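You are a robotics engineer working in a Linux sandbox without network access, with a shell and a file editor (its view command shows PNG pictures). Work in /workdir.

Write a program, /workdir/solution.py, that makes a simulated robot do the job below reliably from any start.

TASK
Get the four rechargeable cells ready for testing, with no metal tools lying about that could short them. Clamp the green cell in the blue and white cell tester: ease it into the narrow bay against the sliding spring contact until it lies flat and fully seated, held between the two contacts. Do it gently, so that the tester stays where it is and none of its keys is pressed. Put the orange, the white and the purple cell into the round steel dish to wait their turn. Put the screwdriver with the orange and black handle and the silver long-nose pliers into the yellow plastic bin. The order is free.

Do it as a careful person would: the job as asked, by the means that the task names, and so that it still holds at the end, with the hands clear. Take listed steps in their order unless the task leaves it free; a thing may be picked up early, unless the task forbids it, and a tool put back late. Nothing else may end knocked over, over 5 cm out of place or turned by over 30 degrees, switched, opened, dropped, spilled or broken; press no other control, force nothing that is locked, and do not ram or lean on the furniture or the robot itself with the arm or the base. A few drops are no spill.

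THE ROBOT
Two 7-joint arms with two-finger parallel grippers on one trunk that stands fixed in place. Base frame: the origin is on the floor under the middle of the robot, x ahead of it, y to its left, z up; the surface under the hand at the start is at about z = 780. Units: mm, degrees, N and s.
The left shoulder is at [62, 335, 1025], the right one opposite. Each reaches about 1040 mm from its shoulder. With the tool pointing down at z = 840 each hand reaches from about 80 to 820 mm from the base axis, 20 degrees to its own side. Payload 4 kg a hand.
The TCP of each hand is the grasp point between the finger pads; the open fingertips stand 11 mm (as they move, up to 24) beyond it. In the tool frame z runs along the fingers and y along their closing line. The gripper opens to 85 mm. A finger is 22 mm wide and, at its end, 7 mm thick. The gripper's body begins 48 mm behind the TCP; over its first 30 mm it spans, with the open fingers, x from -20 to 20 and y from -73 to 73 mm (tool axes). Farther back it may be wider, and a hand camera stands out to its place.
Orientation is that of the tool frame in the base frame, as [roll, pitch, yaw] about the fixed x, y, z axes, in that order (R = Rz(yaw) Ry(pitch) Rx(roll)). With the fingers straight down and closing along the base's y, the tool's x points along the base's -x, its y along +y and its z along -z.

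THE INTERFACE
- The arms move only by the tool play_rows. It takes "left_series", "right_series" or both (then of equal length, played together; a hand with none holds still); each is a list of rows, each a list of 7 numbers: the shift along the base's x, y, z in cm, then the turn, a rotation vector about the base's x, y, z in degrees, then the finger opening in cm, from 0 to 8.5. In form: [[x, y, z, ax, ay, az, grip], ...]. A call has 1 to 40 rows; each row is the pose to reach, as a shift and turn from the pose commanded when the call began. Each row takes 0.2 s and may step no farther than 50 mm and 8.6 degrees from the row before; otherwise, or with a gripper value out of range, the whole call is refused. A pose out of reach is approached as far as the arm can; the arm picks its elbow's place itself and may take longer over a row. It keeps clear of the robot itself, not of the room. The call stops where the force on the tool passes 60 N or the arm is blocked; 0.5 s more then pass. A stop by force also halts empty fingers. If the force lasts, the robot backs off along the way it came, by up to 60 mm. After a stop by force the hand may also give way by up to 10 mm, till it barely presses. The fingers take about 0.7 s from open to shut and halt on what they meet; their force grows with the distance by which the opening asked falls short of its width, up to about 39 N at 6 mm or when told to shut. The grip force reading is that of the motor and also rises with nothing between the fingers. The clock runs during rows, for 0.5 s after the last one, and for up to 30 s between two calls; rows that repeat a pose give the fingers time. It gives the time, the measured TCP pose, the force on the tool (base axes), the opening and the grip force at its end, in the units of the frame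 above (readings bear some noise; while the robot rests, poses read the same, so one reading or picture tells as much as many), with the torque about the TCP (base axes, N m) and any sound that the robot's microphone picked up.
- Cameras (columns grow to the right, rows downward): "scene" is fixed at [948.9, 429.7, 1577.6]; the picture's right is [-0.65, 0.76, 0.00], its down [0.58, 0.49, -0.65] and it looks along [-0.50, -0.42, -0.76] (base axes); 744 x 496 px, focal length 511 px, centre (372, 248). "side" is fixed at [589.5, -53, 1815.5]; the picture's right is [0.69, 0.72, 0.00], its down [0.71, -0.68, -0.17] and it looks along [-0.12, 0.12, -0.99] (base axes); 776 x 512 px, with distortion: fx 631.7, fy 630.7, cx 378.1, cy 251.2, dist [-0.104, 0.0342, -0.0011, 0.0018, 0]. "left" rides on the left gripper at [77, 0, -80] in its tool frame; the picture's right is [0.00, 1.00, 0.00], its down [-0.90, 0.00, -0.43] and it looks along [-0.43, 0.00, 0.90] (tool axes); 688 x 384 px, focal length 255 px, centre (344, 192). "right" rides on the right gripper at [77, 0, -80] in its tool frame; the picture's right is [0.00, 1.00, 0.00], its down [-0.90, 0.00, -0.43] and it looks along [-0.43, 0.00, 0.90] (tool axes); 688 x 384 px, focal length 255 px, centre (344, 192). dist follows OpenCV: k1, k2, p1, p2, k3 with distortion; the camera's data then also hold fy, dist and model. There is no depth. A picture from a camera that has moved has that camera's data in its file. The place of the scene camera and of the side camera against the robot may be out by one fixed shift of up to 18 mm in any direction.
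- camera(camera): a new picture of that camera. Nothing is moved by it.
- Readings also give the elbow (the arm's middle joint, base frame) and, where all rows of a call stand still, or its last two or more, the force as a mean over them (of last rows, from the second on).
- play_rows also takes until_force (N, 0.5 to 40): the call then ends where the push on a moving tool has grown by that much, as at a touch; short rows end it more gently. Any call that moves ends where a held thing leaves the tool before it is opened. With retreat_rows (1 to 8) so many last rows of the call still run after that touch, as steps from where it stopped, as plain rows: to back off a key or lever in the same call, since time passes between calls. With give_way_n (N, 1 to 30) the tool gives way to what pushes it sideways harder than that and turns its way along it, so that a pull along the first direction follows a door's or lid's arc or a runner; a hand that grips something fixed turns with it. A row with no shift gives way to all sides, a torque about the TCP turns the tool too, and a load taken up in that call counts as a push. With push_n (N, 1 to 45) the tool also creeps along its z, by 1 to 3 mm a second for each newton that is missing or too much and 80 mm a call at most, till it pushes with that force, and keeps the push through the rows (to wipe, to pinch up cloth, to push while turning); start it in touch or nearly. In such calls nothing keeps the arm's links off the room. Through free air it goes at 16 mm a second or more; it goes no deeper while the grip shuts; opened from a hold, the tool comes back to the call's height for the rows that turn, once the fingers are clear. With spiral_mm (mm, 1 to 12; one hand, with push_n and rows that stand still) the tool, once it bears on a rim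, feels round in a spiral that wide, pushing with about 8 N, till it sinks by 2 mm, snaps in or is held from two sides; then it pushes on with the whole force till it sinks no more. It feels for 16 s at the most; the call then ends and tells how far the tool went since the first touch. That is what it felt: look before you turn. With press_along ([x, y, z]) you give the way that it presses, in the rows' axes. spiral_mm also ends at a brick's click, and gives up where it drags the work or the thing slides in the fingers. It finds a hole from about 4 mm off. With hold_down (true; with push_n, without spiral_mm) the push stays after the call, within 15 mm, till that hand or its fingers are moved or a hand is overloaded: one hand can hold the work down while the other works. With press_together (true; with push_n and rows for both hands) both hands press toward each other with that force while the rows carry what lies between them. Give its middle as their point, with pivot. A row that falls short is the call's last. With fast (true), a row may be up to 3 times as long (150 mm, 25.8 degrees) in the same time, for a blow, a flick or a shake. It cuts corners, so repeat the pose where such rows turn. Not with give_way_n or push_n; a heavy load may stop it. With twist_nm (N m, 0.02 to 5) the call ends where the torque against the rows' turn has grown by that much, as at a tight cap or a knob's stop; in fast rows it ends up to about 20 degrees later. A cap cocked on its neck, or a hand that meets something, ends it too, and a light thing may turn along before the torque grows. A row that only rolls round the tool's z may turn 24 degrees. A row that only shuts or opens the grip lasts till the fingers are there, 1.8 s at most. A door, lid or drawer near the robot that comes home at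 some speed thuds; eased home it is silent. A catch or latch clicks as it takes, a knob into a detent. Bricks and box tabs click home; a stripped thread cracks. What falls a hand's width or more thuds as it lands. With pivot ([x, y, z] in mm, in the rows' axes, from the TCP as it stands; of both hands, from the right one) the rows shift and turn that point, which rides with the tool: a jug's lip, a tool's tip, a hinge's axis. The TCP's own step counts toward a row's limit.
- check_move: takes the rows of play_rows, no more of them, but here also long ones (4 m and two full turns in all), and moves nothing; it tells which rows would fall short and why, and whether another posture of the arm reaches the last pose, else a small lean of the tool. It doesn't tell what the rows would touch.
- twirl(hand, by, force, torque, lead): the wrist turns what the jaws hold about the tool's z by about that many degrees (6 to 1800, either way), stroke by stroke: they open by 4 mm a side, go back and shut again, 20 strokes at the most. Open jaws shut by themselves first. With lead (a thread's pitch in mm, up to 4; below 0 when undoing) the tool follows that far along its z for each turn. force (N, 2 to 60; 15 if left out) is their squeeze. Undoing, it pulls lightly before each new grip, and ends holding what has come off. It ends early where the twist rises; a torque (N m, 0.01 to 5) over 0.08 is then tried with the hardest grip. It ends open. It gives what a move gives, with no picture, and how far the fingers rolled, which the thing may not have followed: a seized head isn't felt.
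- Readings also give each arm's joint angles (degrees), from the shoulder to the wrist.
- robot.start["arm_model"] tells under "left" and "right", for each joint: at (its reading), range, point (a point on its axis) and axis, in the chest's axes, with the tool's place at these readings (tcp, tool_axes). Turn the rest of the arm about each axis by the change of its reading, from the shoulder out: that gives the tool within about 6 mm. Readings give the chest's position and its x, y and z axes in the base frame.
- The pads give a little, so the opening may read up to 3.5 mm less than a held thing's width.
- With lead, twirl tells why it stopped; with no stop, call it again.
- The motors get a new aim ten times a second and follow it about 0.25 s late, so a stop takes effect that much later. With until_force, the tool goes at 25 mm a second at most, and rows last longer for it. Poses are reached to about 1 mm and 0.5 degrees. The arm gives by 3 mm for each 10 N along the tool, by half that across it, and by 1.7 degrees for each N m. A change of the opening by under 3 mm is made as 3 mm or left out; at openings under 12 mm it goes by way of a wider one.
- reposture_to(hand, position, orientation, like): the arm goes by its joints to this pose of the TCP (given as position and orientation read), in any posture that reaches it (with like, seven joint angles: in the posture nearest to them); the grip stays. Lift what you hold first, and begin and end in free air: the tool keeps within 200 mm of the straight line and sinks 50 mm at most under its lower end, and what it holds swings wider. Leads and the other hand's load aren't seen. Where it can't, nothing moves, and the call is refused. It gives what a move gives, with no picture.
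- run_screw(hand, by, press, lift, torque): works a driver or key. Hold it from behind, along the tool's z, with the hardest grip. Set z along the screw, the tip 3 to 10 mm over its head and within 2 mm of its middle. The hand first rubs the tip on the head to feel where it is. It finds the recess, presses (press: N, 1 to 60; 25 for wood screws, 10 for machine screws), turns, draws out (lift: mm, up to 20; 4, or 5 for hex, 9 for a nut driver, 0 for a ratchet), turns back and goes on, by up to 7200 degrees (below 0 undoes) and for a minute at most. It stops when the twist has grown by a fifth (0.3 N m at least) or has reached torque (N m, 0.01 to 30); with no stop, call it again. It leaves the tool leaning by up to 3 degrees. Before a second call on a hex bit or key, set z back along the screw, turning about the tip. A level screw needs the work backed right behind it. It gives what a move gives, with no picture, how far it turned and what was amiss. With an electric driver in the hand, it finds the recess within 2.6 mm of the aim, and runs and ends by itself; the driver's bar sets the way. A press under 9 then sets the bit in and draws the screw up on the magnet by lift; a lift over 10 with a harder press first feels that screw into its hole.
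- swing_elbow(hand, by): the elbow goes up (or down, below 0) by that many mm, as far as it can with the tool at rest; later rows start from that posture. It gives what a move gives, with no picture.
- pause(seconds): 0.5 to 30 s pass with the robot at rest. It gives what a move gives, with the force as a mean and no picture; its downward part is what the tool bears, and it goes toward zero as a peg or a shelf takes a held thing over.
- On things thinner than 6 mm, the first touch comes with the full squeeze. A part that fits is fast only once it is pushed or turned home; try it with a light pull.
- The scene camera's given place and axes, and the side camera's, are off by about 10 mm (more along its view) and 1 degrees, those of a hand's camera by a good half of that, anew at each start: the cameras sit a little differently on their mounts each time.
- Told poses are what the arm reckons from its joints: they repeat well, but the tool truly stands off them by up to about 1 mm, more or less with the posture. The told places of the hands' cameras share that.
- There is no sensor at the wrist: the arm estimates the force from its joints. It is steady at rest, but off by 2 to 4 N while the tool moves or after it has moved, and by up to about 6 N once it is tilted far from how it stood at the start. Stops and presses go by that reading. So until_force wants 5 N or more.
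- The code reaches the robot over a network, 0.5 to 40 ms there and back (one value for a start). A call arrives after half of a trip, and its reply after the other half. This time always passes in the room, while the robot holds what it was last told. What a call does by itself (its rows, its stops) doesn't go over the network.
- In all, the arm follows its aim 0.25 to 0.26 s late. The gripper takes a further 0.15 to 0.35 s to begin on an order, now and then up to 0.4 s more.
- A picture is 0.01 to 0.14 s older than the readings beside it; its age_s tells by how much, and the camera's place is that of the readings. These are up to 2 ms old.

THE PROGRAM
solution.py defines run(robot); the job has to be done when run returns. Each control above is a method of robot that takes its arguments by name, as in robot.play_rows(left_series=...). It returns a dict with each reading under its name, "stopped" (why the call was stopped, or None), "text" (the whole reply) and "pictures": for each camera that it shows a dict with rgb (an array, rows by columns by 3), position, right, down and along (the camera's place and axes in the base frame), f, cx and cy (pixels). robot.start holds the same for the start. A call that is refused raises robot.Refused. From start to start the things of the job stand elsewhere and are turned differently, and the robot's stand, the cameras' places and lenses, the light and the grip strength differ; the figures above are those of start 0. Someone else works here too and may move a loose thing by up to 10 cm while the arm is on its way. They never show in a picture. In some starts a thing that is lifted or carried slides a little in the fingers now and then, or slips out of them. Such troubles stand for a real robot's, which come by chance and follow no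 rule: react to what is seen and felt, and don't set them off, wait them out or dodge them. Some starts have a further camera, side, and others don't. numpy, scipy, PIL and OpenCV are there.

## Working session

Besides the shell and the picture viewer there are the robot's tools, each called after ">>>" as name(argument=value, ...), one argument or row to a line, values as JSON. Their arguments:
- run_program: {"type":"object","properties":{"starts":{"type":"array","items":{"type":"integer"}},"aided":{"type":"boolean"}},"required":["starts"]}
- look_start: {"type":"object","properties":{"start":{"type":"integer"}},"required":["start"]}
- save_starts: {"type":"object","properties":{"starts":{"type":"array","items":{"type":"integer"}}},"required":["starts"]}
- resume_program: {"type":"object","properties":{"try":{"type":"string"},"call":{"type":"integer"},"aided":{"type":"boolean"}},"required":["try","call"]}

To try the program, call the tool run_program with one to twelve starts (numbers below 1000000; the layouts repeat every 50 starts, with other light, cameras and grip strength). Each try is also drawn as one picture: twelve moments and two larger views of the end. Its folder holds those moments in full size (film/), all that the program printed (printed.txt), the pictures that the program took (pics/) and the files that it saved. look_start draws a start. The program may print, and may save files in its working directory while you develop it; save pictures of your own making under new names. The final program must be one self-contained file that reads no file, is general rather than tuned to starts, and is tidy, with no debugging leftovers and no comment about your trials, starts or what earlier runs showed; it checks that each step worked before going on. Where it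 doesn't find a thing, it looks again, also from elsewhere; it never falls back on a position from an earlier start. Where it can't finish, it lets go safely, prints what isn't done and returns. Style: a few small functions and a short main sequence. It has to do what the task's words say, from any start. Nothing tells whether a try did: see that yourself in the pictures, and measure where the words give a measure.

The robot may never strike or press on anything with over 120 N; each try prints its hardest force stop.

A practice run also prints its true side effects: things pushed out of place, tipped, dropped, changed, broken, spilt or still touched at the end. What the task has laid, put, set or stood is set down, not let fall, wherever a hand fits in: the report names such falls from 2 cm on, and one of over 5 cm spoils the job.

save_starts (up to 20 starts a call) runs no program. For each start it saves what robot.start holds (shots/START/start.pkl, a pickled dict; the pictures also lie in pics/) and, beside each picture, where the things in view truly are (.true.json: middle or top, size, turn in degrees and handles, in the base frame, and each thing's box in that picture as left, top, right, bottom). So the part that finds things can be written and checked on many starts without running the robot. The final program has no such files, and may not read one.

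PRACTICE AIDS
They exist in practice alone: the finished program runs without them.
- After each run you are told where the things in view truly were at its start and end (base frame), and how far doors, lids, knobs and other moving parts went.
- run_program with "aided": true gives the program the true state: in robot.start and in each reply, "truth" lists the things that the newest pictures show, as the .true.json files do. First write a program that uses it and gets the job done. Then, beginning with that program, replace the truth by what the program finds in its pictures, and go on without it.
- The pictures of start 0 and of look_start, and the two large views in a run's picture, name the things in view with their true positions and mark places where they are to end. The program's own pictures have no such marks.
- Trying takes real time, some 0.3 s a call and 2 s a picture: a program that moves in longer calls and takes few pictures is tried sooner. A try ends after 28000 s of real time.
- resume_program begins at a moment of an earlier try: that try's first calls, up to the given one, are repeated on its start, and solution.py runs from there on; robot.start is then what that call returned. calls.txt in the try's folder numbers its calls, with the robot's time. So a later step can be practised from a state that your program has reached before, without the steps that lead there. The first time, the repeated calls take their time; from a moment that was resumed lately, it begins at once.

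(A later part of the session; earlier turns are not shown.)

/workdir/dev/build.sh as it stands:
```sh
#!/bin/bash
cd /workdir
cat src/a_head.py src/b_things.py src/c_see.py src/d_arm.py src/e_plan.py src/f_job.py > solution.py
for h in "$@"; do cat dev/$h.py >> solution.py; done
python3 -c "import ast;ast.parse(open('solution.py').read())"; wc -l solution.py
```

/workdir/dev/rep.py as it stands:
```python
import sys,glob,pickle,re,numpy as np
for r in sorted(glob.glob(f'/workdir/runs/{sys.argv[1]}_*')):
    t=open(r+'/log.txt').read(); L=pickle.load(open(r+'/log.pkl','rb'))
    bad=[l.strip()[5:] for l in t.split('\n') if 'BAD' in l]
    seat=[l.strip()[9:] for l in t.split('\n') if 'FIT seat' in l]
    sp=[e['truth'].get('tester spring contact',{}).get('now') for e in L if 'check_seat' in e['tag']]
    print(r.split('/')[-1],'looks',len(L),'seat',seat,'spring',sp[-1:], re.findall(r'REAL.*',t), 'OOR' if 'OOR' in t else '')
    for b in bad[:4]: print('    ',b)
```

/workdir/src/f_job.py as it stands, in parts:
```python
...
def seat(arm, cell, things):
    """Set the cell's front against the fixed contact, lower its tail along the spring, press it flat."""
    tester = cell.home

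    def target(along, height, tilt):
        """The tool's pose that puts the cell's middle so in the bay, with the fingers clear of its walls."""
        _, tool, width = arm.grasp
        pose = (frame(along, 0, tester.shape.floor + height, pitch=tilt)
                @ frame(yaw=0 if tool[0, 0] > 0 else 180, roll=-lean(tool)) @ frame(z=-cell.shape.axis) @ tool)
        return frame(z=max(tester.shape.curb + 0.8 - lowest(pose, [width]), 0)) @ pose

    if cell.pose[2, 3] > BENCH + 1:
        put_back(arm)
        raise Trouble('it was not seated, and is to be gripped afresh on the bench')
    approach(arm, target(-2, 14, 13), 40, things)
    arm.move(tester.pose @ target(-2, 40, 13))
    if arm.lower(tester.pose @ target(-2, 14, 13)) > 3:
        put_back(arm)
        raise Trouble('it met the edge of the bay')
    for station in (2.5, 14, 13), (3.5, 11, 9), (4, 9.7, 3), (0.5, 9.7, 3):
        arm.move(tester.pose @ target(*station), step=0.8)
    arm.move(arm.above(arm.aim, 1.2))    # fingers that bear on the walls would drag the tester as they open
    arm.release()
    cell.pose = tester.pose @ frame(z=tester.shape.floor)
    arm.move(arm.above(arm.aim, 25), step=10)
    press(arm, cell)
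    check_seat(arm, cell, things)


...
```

```bash
cd /workdir; f() { sed 's/\/move\/follow//; s/\/swing\/follow//; s/ j7 [-0-9.]*//' | cut -c1-150; }; grep -B6 -A8 "hand met something" runs/036_start80/log.txt | f; echo ----; sed -n '/JOB pliers/,/JOB white/p' runs/036_start112/log.txt | grep -E "PRINT|SPOT (pliers|screw)|stopped|GRASP|JOB" | f | head -48
```

```text
    FIT gauge [-0.61  1.    0.27] 0.82
    SPOT bin 0.87 [409.5  89.1 780. ] -2.0 err [-0.5  0.1  0. ] -0.0  
    SPOT dish 0.00   
    SPOT green cell 0.00   
    SPOT purple cell 0.86 [ 460.2 -121.6  780. ] 112.8 err [ 0.3 -1.   0. ] -1.2  
   169.3 left put_away/lower [359.6  91.4 894.9] gap 0.0 F [-0.2  1.3  0.9] stopped in row 6 (left hand): the held thing left the tool; the commanded 
PRINT pliers: the hand met something
    PLACE left 11.9 [15.7 30.6  3.5] 10.0
   170.7 left swing/rise [359.1  91.5 990.2] gap 0.0 F [-0.6  1.4 -2.5]  
   171.8 left approach/travel [371.1  87.6 990. ] gap 0.0 F [ 0.   0.2 -1.2]  
   173.1 left check_hold/set_grip [371.1  87.9 990.1] gap 0.0 F [-0.1  0.3 -1.1]  
   174.8 left release/set_grip [371.1  87.8 990.1] gap 14.7 F [-0.1  0.3 -1.2]  
PRINT pliers: it has slipped from the fingers
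    GRASP left 3.9 [-58.7 -23.3  24.3] [-0. -5. 22.] 7
    PLACE left 12.1 [ 7.8 24.5  3.5] 0.0
----
JOB pliers
    GRASP left 6.8 [-5.6  0.  24.5] [ 0. -7. -0.] 17
    GRASP right -42.7 [-69.  -39.2  28.9] [25. 12.  8.] 7
    SPOT pliers 0.77 [776.6 159.9 780. ] -76.0 err [-0.1 -0.1  0.5] -1.4  
    SPOT pliers 0.72 [776.9 159.7 780. ] -76.6 err [0.3 0.1 0.5] -2.0  
   165.8 left approach/travel [ 541.1   90.  1013.6] gap 0.0 F [0.3 1.2 0.1] stopped (left hand): the held thing left the tool; the commanded pose is 
PRINT pliers: the move was cut short
PRINT pliers: it has slipped from the fingers
    GRASP left 6.8 [-5.6  0.  24.5] [  0.   7. 180.] 17
    GRASP right -42.7 [-69.  -39.2  28.9] [25. 12.  8.] 7
    SPOT pliers 0.00   
PRINT pliers: lost sight of the pliers
    SPOT pliers 0.00   
    SPOT pliers 0.65 [547.2  94.2 794. ] -133.5 err [-10.1 -14.8 -18.5] -6.9 BAD  open1
    GRASP left 4.9 [-55.5  26.   23.8] [ -0.    0.  -25.5] 7
    GRASP right 4.9 [-55.5  26.   23.8] [ -0.    0.  -25.5] 7
    SPOT screwdriver 0.89 [531.2 -23.1 780. ] -6.5 err [ 0.6 -0.   0. ] 1.5  
    SPOT pliers 0.00   open1
PRINT pliers: lost sight of the pliers
    SPOT pliers 0.00   open1
    SPOT pliers 0.00   open1
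    SPOT pliers 0.60 [549.9  25.9 780. ] -140.5 err [ 43.   28.  -32.5] -13.9 BAD  open1
    GRASP left 4.4 [ 0.3  0.  24.6] [  0.  -9. 180.] 17
    GRASP right 4.4 [ 0.3  0.  24.6] [0. 9. 0.] 17
    SPOT screwdriver 0.85 [532.1 -22.9 780. ] -8.6 err [1.5 0.3 0. ] -0.6  
    SPOT pliers 0.62 [556.9  86.1 794. ] -128.5 err [ -9.5  -2.3 -18.5] -1.9 BAD JUMP 61 
PRINT pliers: the pliers moved
    GRASP left 4.3 [-57.   22.6  23.8] [  0.  -0. 158.] 7
    GRASP right 3.6 [-74.9  27.8  24.1] [ 0.  3. -8.] 7
    SPOT screwdriver 0.88 [529.8 -23.9 780. ] -6.8 err [-0.6 -1.1  0. ] 1.2  
    SPOT pliers 0.60 [551.9  77.8 794. ] -128.4 err [  0.2  -1.3 -18.5] -1.8 JUMP 10 
    SPOT screwdriver 0.67 [529.8 -24.  780. ] -6.0 err [-0.6 -1.2  0. ] 2.0  
    SPOT pliers 0.58 [552.8  79.4 794. ] -129.4 err [ -1.6  -1.6 -18.5] -2.8  
    SPOT pliers 0.81 [361.3 103.2 783.5] -28.3 err [-0.9 -1.2  0. ] 0.3  
JOB screwdriver
    GRASP left 8.0 [ 0.   0.  28.5] [  0.  -0. 180.] 32
    GRASP right 8.0 [ 0.   0.  28.5] [  0.  -0. 180.] 32
    SPOT screwdriver 0.92 [530.8 -22.9 780. ] -8.5 err [0.3 0.  0. ] -0.5  
    SPOT pliers 0.00   
    SPOT screwdriver 0.79 [530.9 -22.9 780. ] -8.6 err [0.3 0.1 0. ] -0.6  
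    SPOT pliers 0.00   
   434.2 right pick_up/lift [531.6 -23.  878.7] gap 14.4 F [-1.9 -2.2  0.3] stopped in row 2 (right hand): the held thing left the tool; the commanded
PRINT screwdriver: it has slipped from the fingers
    GRASP left 7.2 [ 2.1  0.  28.4] [  0.  -9. 180.] 32
    GRASP right 7.2 [ 2.1  0.  28.4] [  0.  -9. 180.] 32
    SPOT screwdriver 0.91 [522.8 -32.  780. ] -2.6 err [-0.3 -0.1  0. ] 1.4 JUMP 12 
    SPOT pliers 0.00   
PRINT screwdriver: the screwdriver moved
```

```bash
cd /workdir; dev/build.sh tr hook_log
```

```text
1095 solution.py
```

>>> run_program(
  starts=[82,62,132,116,124,100,101,103],
  aided=true,
)

```text
start 82: the program ran to its end; ended at 553 s after 229 calls; force stops 0; side effects: none; picture: runs/040_start82/film.png
truly, at the start (base frame, mm): green rechargeable cell middle [330.0, 60.0, 787.0], turned -90.0 degrees; cell tester bay top [464.0, -107.0, 798.0], turned -78.0 degrees; orange rechargeable cell middle [310.0, -30.0, 787.0], turned -90.0 degrees; steel parts dish middle [620.0, 225.0, 801.0], turned 162.0 degrees; white rechargeable cell middle [638.0, -56.0, 787.0], turned -11.0 degrees; purple rechargeable cell middle [440.0, -2.0, 787.0], turned 5.0 degrees; cross screwdriver middle [561.0, 74.0, 795.0], turned -170.0 degrees; hardware bin middle [385.0, 215.0, 842.0], turned -90.0 degrees; long-nose pliers middle [760.0, 140.0, 783.0], turned 0.0 degrees; inlet wire middle [364.0, -243.0, 817.0]; mains fan rotor middle [323.0, -203.0, 800.0], turned to -0.0 degrees (shut 0.0, open 360.0); earth wire middle [375.0, -233.0, 806.0]; brown live wire middle [362.0, -246.0, 806.0]; shielding bag with spare parts middle [406.0, -130.0, 786.0], turned -90.0 degrees; tester hold button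 middle [482.0, -125.0, 800.0], slid to -0.0 (shut 0.0, open 2.0); tester test button middle [495.0, -123.0, 800.0], slid to -0.0 (shut 0.0, open 2.0)
truly, at the end (base frame, mm): green rechargeable cell middle [465.0, -106.0, 805.0], turned -78.0 degrees; cell tester bay top [464.0, -107.0, 798.0], turned -78.0 degrees; orange rechargeable cell middle [599.0, 254.0, 801.0], turned -93.0 degrees; steel parts dish middle [620.0, 225.0, 801.0], turned 162.0 degrees; white rechargeable cell middle [645.0, 248.0, 801.0], turned -32.0 degrees; purple rechargeable cell middle [605.0, 196.0, 801.0], turned 128.0 degrees; cross screwdriver middle [370.0, 181.0, 794.0], turned -23.0 degrees; hardware bin middle [385.0, 215.0, 842.0], turned -90.0 degrees; long-nose pliers middle [404.0, 222.0, 787.0], turned 67.0 degrees; red link wire middle [328.0, -460.0, 849.0]; black link wire middle [320.0, -456.0, 846.0]; red link wire middle [331.0, -449.0, 846.0]; black link wire middle [334.0, -461.0, 839.0]; yellow control board middle [273.0, -450.0, 815.0], turned -90.0 degrees; fan wire middle [366.0, -480.0, 839.0]; red meter wire middle [375.0, -486.0, 835.0]
truly, parts that move: mains fan rotor turns from 0 (shut) to 360 (open) degrees: -0 at the start, -0 to -0 on the way, -0 at the end; tester hold button slides from 0 (shut) to 2 (open) mm: -0 at the start, -0 to -0 on the way, -0 at the end; tester test button slides from 0 (shut) to 2 (open) mm: -0 at the start, -0 to -0 on the way, -0 at the end; pliers handle turns from 0 (shut) to 28 (open) degrees: -0 at the start, -0 to -0 on the way, 0 at the end; alcohol spray trigger turns from 0 (shut) to 20 (open) degrees: -0 at the start, -0 to -0 on the way, -0 at the end; tester off button slides from 0 (shut) to 2 (open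) mm: -0 at the start, -0 to -0 on the way, -0 at the end; tester on button slides from 0 (shut) to 2 (open) mm: -0 at the start, -0 to -0 on the way, -0 at the end; tester zero button slides from 0 (shut) to 2 (open) mm: -0 at the start, -0 to -0 on the way, -0 at the end

start 62: the program ran to its end; ended at 578 s after 235 calls; force stops 0; side effects: none; picture: runs/040_start62/film.png
truly, at the start (base frame, mm): green rechargeable cell middle [336.0, -25.0, 787.0], turned -58.0 degrees; cell tester bay top [464.0, -157.0, 798.0], turned -78.0 degrees; orange rechargeable cell middle [349.0, -79.0, 787.0], turned 127.0 degrees; steel parts dish middle [600.0, 116.0, 801.0], turned -1.0 degrees; white rechargeable cell middle [666.0, -94.0, 787.0], turned 95.0 degrees; purple rechargeable cell middle [413.0, -55.0, 787.0], turned -80.0 degrees; cross screwdriver middle [588.0, -31.0, 795.0], turned -8.0 degrees; hardware bin middle [355.0, 137.0, 842.0], turned 71.0 degrees; long-nose pliers middle [755.0, 187.0, 783.0], turned -177.0 degrees; tester spring contact middle [440.0, -162.0, 804.0], slid to -0.0 (shut 0.0, open 4.0); inlet wire middle [364.0, -293.0, 817.0]; tester off button middle [458.0, -179.0, 800.0], slid to -0.0 (shut 0.0, open 2.0); mains fan rotor middle [323.0, -253.0, 800.0], turned to -0.0 degrees (shut 0.0, open 360.0); tester zero button middle [470.0, -176.0, 800.0], slid to -0.0 (shut 0.0, open 2.0); shielding bag with spare parts middle [406.0, -180.0, 786.0], turned -90.0 degrees; earth wire middle [375.0, -283.0, 806.0]
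truly, at the end (base frame, mm): green rechargeable cell middle [465.0, -156.0, 805.0], turned -79.0 degrees; cell tester bay top [464.0, -157.0, 798.0], turned -79.0 degrees; orange rechargeable cell middle [590.0, 142.0, 801.0], turned -8.0 degrees; steel parts dish middle [600.0, 116.0, 801.0], turned -1.0 degrees; white rechargeable cell middle [565.0, 97.0, 801.0], turned 72.0 degrees; purple rechargeable cell middle [630.0, 112.0, 801.0], turned 71.0 degrees; cross screwdriver middle [366.0, 162.0, 804.0], turned 137.0 degrees; hardware bin middle [355.0, 137.0, 842.0], turned 71.0 degrees; long-nose pliers middle [378.0, 148.0, 787.0], turned 80.0 degrees; red link wire middle [328.0, -510.0, 849.0]; black link wire middle [320.0, -506.0, 846.0]; red link wire middle [331.0, -499.0, 846.0]; black link wire middle [334.0, -511.0, 839.0]; yellow control board middle [273.0, -500.0, 815.0], turned -90.0 degrees; fan wire middle [366.0, -530.0, 839.0]; sensor wire middle [397.0, -432.0, 835.0]
truly, parts that move: tester spring contact slides from 0 (shut) to 4 (open) mm: -0 at the start, -0 to 1.2 on the way, 0.5 at the end; tester off button slides from 0 (shut) to 2 (open) mm: -0 at the start, -0 to -0 on the way, -0 at the end; mains fan rotor turns from 0 (shut) to 360 (open) degrees: -0 at the start, -0 to -0 on the way, -0 at the end; tester zero button slides from 0 (shut) to 2 (open) mm: -0 at the start, -0 to -0 on the way, -0 at the end; pliers handle turns from 0 (shut) to 28 (open) degrees: -0 at the start, -0 to -0 on the way, 0 at the end; tester hold button slides from 0 (shut) to 2 (open) mm: -0 at the start, -0 to -0 on the way, -0 at the end; tester on button slides from 0 (shut) to 2 (open) mm: -0 at the start, -0 to -0 on the way, -0 at the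 end; tester test button slides from 0 (shut) to 2 (open) mm: -0 at the start, -0 to -0 on the way, -0 at the end

start 132: the program ran to its end; ended at 533 s after 219 calls; force stops 0; side effects: none; picture: runs/040_start132/film.png
truly, at the start (base frame, mm): green rechargeable cell middle [330.0, 60.0, 787.0], turned -90.0 degrees; cell tester bay top [464.0, -107.0, 798.0], turned -78.0 degrees; orange rechargeable cell middle [310.0, -30.0, 787.0], turned -90.0 degrees; steel parts dish middle [620.0, 225.0, 801.0], turned 162.0 degrees; white rechargeable cell middle [638.0, -56.0, 787.0], turned -11.0 degrees; purple rechargeable cell middle [440.0, -2.0, 787.0], turned 5.0 degrees; cross screwdriver middle [561.0, 74.0, 795.0], turned -170.0 degrees; hardware bin middle [385.0, 215.0, 842.0], turned -90.0 degrees; long-nose pliers middle [760.0, 140.0, 783.0], turned 0.0 degrees; inlet wire middle [364.0, -243.0, 817.0]; mains fan rotor middle [323.0, -203.0, 800.0], turned to -0.0 degrees (shut 0.0, open 360.0); earth wire middle [375.0, -233.0, 806.0]; shielding bag with spare parts middle [406.0, -130.0, 786.0], turned -90.0 degrees; brown live wire middle [362.0, -246.0, 806.0]; black barrel plug middle [412.0, -175.0, 785.0], turned -92.0 degrees; black mains panel middle [317.0, -207.0, 799.0], turned -90.0 degrees
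truly, at the end (base frame, mm): green rechargeable cell middle [465.0, -106.0, 805.0], turned -78.0 degrees; cell tester bay top [465.0, -107.0, 798.0], turned -78.0 degrees; orange rechargeable cell middle [584.0, 239.0, 801.0], turned -158.0 degrees; steel parts dish middle [620.0, 225.0, 801.0], turned 162.0 degrees; white rechargeable cell middle [621.0, 188.0, 801.0], turned 42.0 degrees; purple rechargeable cell middle [644.0, 241.0, 801.0], turned 162.0 degrees; cross screwdriver middle [380.0, 188.0, 800.0], turned -25.0 degrees; hardware bin middle [385.0, 215.0, 842.0], turned -90.0 degrees; long-nose pliers middle [400.0, 222.0, 787.0], turned 67.0 degrees; red link wire middle [328.0, -460.0, 849.0]; black link wire middle [320.0, -456.0, 846.0]; red link wire middle [331.0, -449.0, 846.0]; black link wire middle [334.0, -461.0, 839.0]; yellow control board middle [273.0, -450.0, 815.0], turned -90.0 degrees; fan wire middle [366.0, -480.0, 839.0]; red meter wire middle [375.0, -486.0, 835.0]
truly, parts that move: mains fan rotor turns from 0 (shut) to 360 (open) degrees: -0 at the start, -0 to -0 on the way, -0 at the end; pliers handle turns from 0 (shut) to 28 (open) degrees: -0 at the start, -0 to -0 on the way, -0 at the end; alcohol spray trigger turns from 0 (shut) to 20 (open) degrees: -0 at the start, -0 to -0 on the way, -0 at the end; tester off button slides from 0 (shut) to 2 (open) mm: -0 at the start, -0 to -0 on the way, -0 at the end; tester on button slides from 0 (shut) to 2 (open) mm: -0 at the start, -0 to -0 on the way, -0 at the end; tester test button slides from 0 (shut) to 2 (open) mm: -0 at the start, -0 to -0 on the way, -0 at the end; tester hold button slides from 0 (shut) to 2 (open) mm: -0 at the start, -0 to -0 on the way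, -0 at the end; tester zero button slides from 0 (shut) to 2 (open) mm: -0 at the start, -0 to -0 on the way, -0 at the end

start 116: the program ran to its end; ended at 536 s after 219 calls; force stops 0; side effects: none; picture: runs/040_start116/film.png
truly, at the start (base frame, mm): green rechargeable cell middle [267.0, 20.0, 787.0], turned 140.0 degrees; cell tester bay top [414.0, -157.0, 798.0], turned -78.0 degrees; orange rechargeable cell middle [285.0, -75.0, 787.0], turned 176.0 degrees; steel parts dish middle [562.0, 169.0, 801.0], turned -39.0 degrees; white rechargeable cell middle [611.0, -99.0, 787.0], turned -165.0 degrees; purple rechargeable cell middle [389.0, -69.0, 787.0], turned 126.0 degrees; cross screwdriver middle [530.0, 10.0, 795.0], turned -10.0 degrees; hardware bin middle [305.0, 166.0, 842.0], turned -73.0 degrees; long-nose pliers middle [734.0, 71.0, 783.0], turned 10.0 degrees; tester hold button middle [432.0, -175.0, 800.0], slid to -0.0 (shut 0.0, open 2.0); tester test button middle [445.0, -173.0, 800.0], slid to -0.0 (shut 0.0, open 2.0); tester zero button middle [420.0, -176.0, 800.0], slid to -0.0 (shut 0.0, open 2.0); tester on button middle [459.0, -171.0, 800.0], slid to -0.0 (shut 0.0, open 2.0); tester off button middle [408.0, -179.0, 800.0], slid to -0.0 (shut 0.0, open 2.0); blue and white cell tester middle [455.0, -159.0, 795.0], turned -90.0 degrees; shielding bag with spare parts middle [356.0, -179.0, 786.0], turned -90.0 degrees
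truly, at the end (base frame, mm): green rechargeable cell middle [415.0, -156.0, 805.0], turned 102.0 degrees; cell tester bay top [414.0, -157.0, 798.0], turned -78.0 degrees; orange rechargeable cell middle [577.0, 198.0, 801.0], turned 138.0 degrees; steel parts dish middle [562.0, 169.0, 801.0], turned -39.0 degrees; white rechargeable cell middle [582.0, 147.0, 801.0], turned 17.0 degrees; purple rechargeable cell middle [541.0, 192.0, 801.0], turned -163.0 degrees; cross screwdriver middle [304.0, 157.0, 805.0], turned -14.0 degrees; hardware bin middle [305.0, 166.0, 842.0], turned -74.0 degrees; long-nose pliers middle [292.0, 144.0, 787.0], turned -76.0 degrees; red link wire middle [278.0, -510.0, 849.0]; black link wire middle [270.0, -506.0, 846.0]; red link wire middle [281.0, -499.0, 846.0]; black link wire middle [284.0, -511.0, 839.0]; fan wire middle [316.0, -530.0, 839.0]; sensor wire middle [347.0, -432.0, 835.0]; red meter wire middle [325.0, -536.0, 835.0]
truly, parts that move: tester hold button slides from 0 (shut) to 2 (open) mm: -0 at the start, -0 to -0 on the way, -0 at the end; tester test button slides from 0 (shut) to 2 (open) mm: -0 at the start, -0 to -0 on the way, -0 at the end; tester zero button slides from 0 (shut) to 2 (open) mm: -0 at the start, -0 to -0 on the way, -0 at the end; tester on button slides from 0 (shut) to 2 (open) mm: -0 at the start, -0 to -0 on the way, -0 at the end; tester off button slides from 0 (shut) to 2 (open) mm: -0 at the start, -0 to -0 on the way, -0 at the end; alcohol spray trigger turns from 0 (shut) to 20 (open) degrees: -0 at the start, -0 to -0 on the way, -0 at the end; pliers handle turns from 0 (shut) to 28 (open) degrees: -0 at the start, -0 to -0 on the way, 0 at the end; tester spring contact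 slides from 0 (shut) to 4 (open) mm: -0 at the start, -0 to 0.5 on the way, 0.5 at the end

start 124: the program ran to its end; ended at 529 s after 217 calls; force stops 0; side effects: none; picture: runs/040_start124/film.png
truly, at the start (base frame, mm): green rechargeable cell middle [311.0, 74.0, 787.0], turned 99.0 degrees; cell tester bay top [464.0, -107.0, 798.0], turned -78.0 degrees; orange rechargeable cell middle [324.0, -34.0, 787.0], turned -71.0 degrees; steel parts dish middle [598.0, 204.0, 801.0], turned -91.0 degrees; white rechargeable cell middle [652.0, -35.0, 787.0], turned 158.0 degrees; purple rechargeable cell middle [420.0, -10.0, 787.0], turned -90.0 degrees; cross screwdriver middle [512.0, 78.0, 795.0], turned 174.0 degrees; hardware bin middle [347.0, 232.0, 842.0], turned 93.0 degrees; long-nose pliers middle [805.0, 228.0, 783.0], turned -97.0 degrees; inlet wire middle [364.0, -243.0, 817.0]; tester off button middle [458.0, -129.0, 800.0], slid to -0.0 (shut 0.0, open 2.0); tester zero button middle [470.0, -126.0, 800.0], slid to -0.0 (shut 0.0, open 2.0); mains fan rotor middle [323.0, -203.0, 800.0], turned to -0.0 degrees (shut 0.0, open 360.0); earth wire middle [375.0, -233.0, 806.0]; tester hold button middle [482.0, -125.0, 800.0], slid to -0.0 (shut 0.0, open 2.0); shielding bag with spare parts middle [406.0, -130.0, 786.0], turned -90.0 degrees
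truly, at the end (base frame, mm): green rechargeable cell middle [464.0, -106.0, 805.0], turned 102.0 degrees; cell tester bay top [463.0, -107.0, 798.0], turned -78.0 degrees; orange rechargeable cell middle [586.0, 169.0, 801.0], turned -119.0 degrees; steel parts dish middle [598.0, 204.0, 801.0], turned -91.0 degrees; white rechargeable cell middle [629.0, 184.0, 801.0], turned -158.0 degrees; purple rechargeable cell middle [569.0, 222.0, 801.0], turned -159.0 degrees; cross screwdriver middle [350.0, 222.0, 804.0], turned -147.0 degrees; hardware bin middle [347.0, 232.0, 842.0], turned 93.0 degrees; long-nose pliers middle [391.0, 220.0, 787.0], turned -68.0 degrees; red link wire middle [328.0, -460.0, 849.0]; black link wire middle [320.0, -456.0, 846.0]; red link wire middle [331.0, -449.0, 846.0]; black link wire middle [334.0, -461.0, 839.0]; fan wire middle [366.0, -480.0, 839.0]; yellow control board middle [273.0, -450.0, 815.0], turned -90.0 degrees; red meter wire middle [375.0, -486.0, 835.0]
truly, parts that move: tester off button slides from 0 (shut) to 2 (open) mm: -0 at the start, -0 to -0 on the way, -0 at the end; tester zero button slides from 0 (shut) to 2 (open) mm: -0 at the start, -0 to -0 on the way, -0 at the end; mains fan rotor turns from 0 (shut) to 360 (open) degrees: -0 at the start, -0 to -0 on the way, -0 at the end; tester hold button slides from 0 (shut) to 2 (open) mm: -0 at the start, -0 to -0 on the way, -0 at the end; alcohol spray trigger turns from 0 (shut) to 20 (open) degrees: -0 at the start, -0 to -0 on the way, -0 at the end; tester on button slides from 0 (shut) to 2 (open) mm: -0 at the start, -0 to -0 on the way, -0 at the end; tester test button slides from 0 (shut) to 2 (open) mm: -0 at the start, -0 to -0 on the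 way, -0 at the end; tester spring contact slides from 0 (shut) to 4 (open) mm: -0 at the start, -0 to 0.5 on the way, 0.5 at the end

start 100: the program ran to its end; ended at 529 s after 219 calls; force stops 0; side effects: none; picture: runs/040_start100/film.png
truly, at the start (base frame, mm): green rechargeable cell middle [380.0, 10.0, 787.0], turned -90.0 degrees; cell tester bay top [514.0, -157.0, 798.0], turned -78.0 degrees; orange rechargeable cell middle [356.0, -67.0, 787.0], turned 0.0 degrees; steel parts dish middle [647.0, 172.0, 801.0], turned 175.0 degrees; white rechargeable cell middle [671.0, -81.0, 787.0], turned 107.0 degrees; purple rechargeable cell middle [462.0, -57.0, 787.0], turned -99.0 degrees; cross screwdriver middle [555.0, 51.0, 795.0], turned -3.0 degrees; hardware bin middle [435.0, 165.0, 842.0], turned -90.0 degrees; long-nose pliers middle [820.0, 162.0, 783.0], turned -26.0 degrees; inlet wire middle [414.0, -293.0, 817.0]; tester off button middle [508.0, -179.0, 800.0], slid to -0.0 (shut 0.0, open 2.0); tester zero button middle [520.0, -176.0, 800.0], slid to -0.0 (shut 0.0, open 2.0); earth wire middle [425.0, -283.0, 806.0]; tester hold button middle [532.0, -175.0, 800.0], slid to -0.0 (shut 0.0, open 2.0); mains fan rotor middle [373.0, -253.0, 800.0], turned to -0.0 degrees (shut 0.0, open 360.0); shielding bag with spare parts middle [456.0, -180.0, 786.0], turned -90.0 degrees
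truly, at the end (base frame, mm): green rechargeable cell middle [515.0, -156.0, 805.0], turned -79.0 degrees; cell tester bay top [514.0, -157.0, 798.0], turned -79.0 degrees; orange rechargeable cell middle [675.0, 150.0, 801.0], turned 103.0 degrees; steel parts dish middle [647.0, 172.0, 801.0], turned 175.0 degrees; white rechargeable cell middle [628.0, 144.0, 801.0], turned 42.0 degrees; purple rechargeable cell middle [649.0, 209.0, 801.0], turned -38.0 degrees; cross screwdriver middle [433.0, 155.0, 800.0], turned 21.0 degrees; hardware bin middle [435.0, 165.0, 842.0], turned -90.0 degrees; long-nose pliers middle [413.0, 214.0, 787.0], turned 69.0 degrees; black link wire middle [370.0, -506.0, 846.0]; red link wire middle [378.0, -510.0, 849.0]; red link wire middle [381.0, -499.0, 846.0]; yellow control board middle [323.0, -500.0, 815.0], turned -90.0 degrees; black link wire middle [384.0, -511.0, 839.0]; fan wire middle [416.0, -530.0, 839.0]; black aluminium charger case middle [331.0, -485.0, 802.0], turned -90.0 degrees
truly, parts that move: tester off button slides from 0 (shut) to 2 (open) mm: -0 at the start, -0 to -0 on the way, -0 at the end; tester zero button slides from 0 (shut) to 2 (open) mm: -0 at the start, -0 to -0 on the way, -0 at the end; tester hold button slides from 0 (shut) to 2 (open) mm: -0 at the start, -0 to -0 on the way, -0 at the end; mains fan rotor turns from 0 (shut) to 360 (open) degrees: -0 at the start, -0 to -0 on the way, -0 at the end; pliers handle turns from 0 (shut) to 28 (open) degrees: -0 at the start, -0 to 0.4 on the way, 0.2 at the end; tester on button slides from 0 (shut) to 2 (open) mm: -0 at the start, -0 to -0 on the way, -0 at the end; tester test button slides from 0 (shut) to 2 (open) mm: -0 at the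 start, -0 to -0 on the way, -0 at the end; tester spring contact slides from 0 (shut) to 4 (open) mm: -0 at the start, -0 to 0.8 on the way, 0.5 at the end

start 101: the program ran to its end; ended at 509 s after 217 calls; force stops 0; side effects: none; picture: runs/040_start101/film.png
truly, at the start (base frame, mm): green rechargeable cell middle [359.0, 25.0, 787.0], turned 89.0 degrees; cell tester bay top [464.0, -157.0, 798.0], turned -78.0 degrees; orange rechargeable cell middle [321.0, -81.0, 787.0], turned 17.0 degrees; steel parts dish middle [614.0, 184.0, 801.0], turned 3.0 degrees; white rechargeable cell middle [621.0, -87.0, 787.0], turned -95.0 degrees; purple rechargeable cell middle [420.0, -60.0, 787.0], turned -90.0 degrees; cross screwdriver middle [528.0, 18.0, 795.0], turned -23.0 degrees; hardware bin middle [385.0, 165.0, 842.0], turned -90.0 degrees; long-nose pliers middle [763.0, 154.0, 783.0], turned 10.0 degrees; inlet wire middle [364.0, -293.0, 817.0]; mains fan rotor middle [323.0, -253.0, 800.0], turned to -0.0 degrees (shut 0.0, open 360.0); earth wire middle [375.0, -283.0, 806.0]; brown live wire middle [362.0, -296.0, 806.0]; shielding bag with spare parts middle [406.0, -180.0, 786.0], turned -90.0 degrees; black mains panel middle [317.0, -257.0, 799.0], turned -90.0 degrees; black barrel plug middle [412.0, -225.0, 785.0], turned -92.0 degrees
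truly, at the end (base frame, mm): green rechargeable cell middle [464.0, -157.0, 805.0], turned 102.0 degrees; cell tester bay top [464.0, -157.0, 798.0], turned -78.0 degrees; orange rechargeable cell middle [591.0, 202.0, 801.0], turned 19.0 degrees; steel parts dish middle [614.0, 184.0, 801.0], turned 3.0 degrees; white rechargeable cell middle [637.0, 204.0, 801.0], turned -41.0 degrees; purple rechargeable cell middle [589.0, 152.0, 801.0], turned -101.0 degrees; cross screwdriver middle [381.0, 130.0, 799.0], turned -18.0 degrees; hardware bin middle [385.0, 165.0, 842.0], turned -90.0 degrees; long-nose pliers middle [398.0, 183.0, 787.0], turned 85.0 degrees; red link wire middle [328.0, -510.0, 849.0]; black link wire middle [320.0, -506.0, 846.0]; red link wire middle [331.0, -499.0, 846.0]; black link wire middle [334.0, -511.0, 839.0]; yellow control board middle [273.0, -500.0, 815.0], turned -90.0 degrees; fan wire middle [366.0, -530.0, 839.0]; sensor wire middle [397.0, -432.0, 835.0]
truly, parts that move: mains fan rotor turns from 0 (shut) to 360 (open) degrees: -0 at the start, -0 to -0 on the way, -0 at the end; pliers handle turns from 0 (shut) to 28 (open) degrees: -0 at the start, -0 to -0 on the way, -0 at the end; tester off button slides from 0 (shut) to 2 (open) mm: -0 at the start, -0 to -0 on the way, -0 at the end; tester zero button slides from 0 (shut) to 2 (open) mm: -0 at the start, -0 to -0 on the way, -0 at the end; tester hold button slides from 0 (shut) to 2 (open) mm: -0 at the start, -0 to -0 on the way, -0 at the end; tester on button slides from 0 (shut) to 2 (open) mm: -0 at the start, -0 to -0 on the way, -0 at the end; tester test button slides from 0 (shut) to 2 (open) mm: -0 at the start, -0 to -0 on the way, -0 at the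 end; tester spring contact slides from 0 (shut) to 4 (open) mm: -0 at the start, -0 to 0.4 on the way, 0.4 at the end

start 103: the program ran to its end; ended at 605 s after 251 calls; force stops 0; side effects: none; picture: runs/040_start103/film.png
truly, at the start (base frame, mm): green rechargeable cell middle [322.0, -60.0, 787.0], turned 115.0 degrees; cell tester bay top [464.0, -207.0, 798.0], turned -78.0 degrees; orange rechargeable cell middle [287.0, -126.0, 787.0], turned 176.0 degrees; steel parts dish middle [582.0, 98.0, 801.0], turned 163.0 degrees; white rechargeable cell middle [668.0, -159.0, 787.0], turned 98.0 degrees; purple rechargeable cell middle [420.0, -110.0, 787.0], turned -90.0 degrees; cross screwdriver middle [535.0, -44.0, 795.0], turned -174.0 degrees; hardware bin middle [334.0, 123.0, 842.0], turned -91.0 degrees; long-nose pliers middle [760.0, 40.0, 783.0], turned 0.0 degrees; inlet wire middle [364.0, -343.0, 817.0]; tester off button middle [458.0, -229.0, 800.0], slid to -0.0 (shut 0.0, open 2.0); tester zero button middle [470.0, -226.0, 800.0], slid to -0.0 (shut 0.0, open 2.0); earth wire middle [375.0, -333.0, 806.0]; tester hold button middle [482.0, -225.0, 800.0], slid to -0.0 (shut 0.0, open 2.0); tester test button middle [495.0, -223.0, 800.0], slid to -0.0 (shut 0.0, open 2.0); brown live wire middle [362.0, -346.0, 806.0]
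truly, at the end (base frame, mm): green rechargeable cell middle [465.0, -207.0, 805.0], turned 102.0 degrees; cell tester bay top [464.0, -207.0, 798.0], turned -78.0 degrees; orange rechargeable cell middle [546.0, 108.0, 801.0], turned 151.0 degrees; steel parts dish middle [582.0, 98.0, 801.0], turned 163.0 degrees; white rechargeable cell middle [604.0, 122.0, 801.0], turned 111.0 degrees; purple rechargeable cell middle [576.0, 68.0, 801.0], turned 130.0 degrees; cross screwdriver middle [330.0, 149.0, 800.0], turned 22.0 degrees; hardware bin middle [334.0, 123.0, 842.0], turned -91.0 degrees; long-nose pliers middle [347.0, 140.0, 787.0], turned 86.0 degrees; black link wire middle [320.0, -556.0, 846.0]; red link wire middle [328.0, -560.0, 849.0]; red link wire middle [331.0, -549.0, 846.0]; black link wire middle [334.0, -561.0, 839.0]; yellow control board middle [273.0, -550.0, 815.0], turned -90.0 degrees; sensor wire middle [397.0, -482.0, 835.0]; fan wire middle [366.0, -580.0, 839.0]
truly, parts that move: tester off button slides from 0 (shut) to 2 (open) mm: -0 at the start, -0 to -0 on the way, -0 at the end; tester zero button slides from 0 (shut) to 2 (open) mm: -0 at the start, -0 to -0 on the way, -0 at the end; tester hold button slides from 0 (shut) to 2 (open) mm: -0 at the start, -0 to -0 on the way, -0 at the end; tester test button slides from 0 (shut) to 2 (open) mm: -0 at the start, -0 to -0 on the way, -0 at the end; pliers handle turns from 0 (shut) to 28 (open) degrees: -0 at the start, -0 to -0 on the way, -0 at the end; mains fan rotor turns from 0 (shut) to 360 (open) degrees: -0 at the start, -0 to -0 on the way, -0 at the end; tester on button slides from 0 (shut) to 2 (open) mm: -0 at the start, -0 to -0 on the way, -0 at the end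; tester spring contact slides from 0 (shut) to 4 (open) mm: -0 at the start, -0 to 0.4 on the way, 0.4 at the end
```

```bash
cd /workdir; python3 dev/rep.py 040 | grep -v BAD | cut -c1-120; grep -c "survey/scan/overlook/look" runs/040_*/log.txt; sed -i "s/raise Trouble('it was not seated, and is to be gripped afresh on the bench')/raise Trouble('it needs a truer grip, taken from the bench')/" src/f_job.py; dev/build.sh tr hook_log; for r in 82 62 103; do sed -n '1,/^JOB/p' runs/040_start$r/log.txt | grep "SPOT.* 0.00" | tr -s ' ' | tr '\n' ';'; echo; done
```

```text
040_start100 looks 57 seat ['[-0.82 -0.35 -0.97  0.21 -0.02] 0.88'] spring [0.5] ['REAL 504.6 CPU 68.3'] 
040_start101 looks 57 seat ['[ 1.32 -0.66 -0.43  0.11 -0.1 ] 0.89'] spring [0.4] ['REAL 490.7 CPU 66.3'] 
040_start103 looks 69 seat ['[ 0.91 -0.42  0.01  0.05 -0.06] 0.87'] spring [0.4] ['REAL 570.2 CPU 68.9'] 
040_start116 looks 57 seat ['[ 0.99  0.04 -0.56 -0.45  0.35] 0.90'] spring [0.5] ['REAL 501.2 CPU 67.4'] 
040_start124 looks 57 seat ['[ 1.03 -0.39 -0.16  0.31 -0.13] 0.92'] spring [0.5] ['REAL 511.5 CPU 69.5'] 
040_start132 looks 57 seat ['[-0.03 -0.13 -1.09  0.04  0.56] 0.83'] spring [0.5] ['REAL 513.5 CPU 68.1'] 
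040_start62 looks 61 seat ['[-0.53  0.28 -0.55 -0.21  0.52] 0.83'] spring [0.5] ['REAL 544.1 CPU 76.3'] 
040_start82 looks 61 seat ['[-0.62  1.14 -0.39 -0.28  0.36] 0.86'] spring [0.5] ['REAL 501.2 CPU 66.4'] 
runs/040_start100/log.txt:4
runs/040_start101/log.txt:4
runs/040_start103/log.txt:16
runs/040_start116/log.txt:4
runs/040_start124/log.txt:4
runs/040_start132/log.txt:4
runs/040_start62/log.txt:8
runs/040_start82/log.txt:8
1095 solution.py
```

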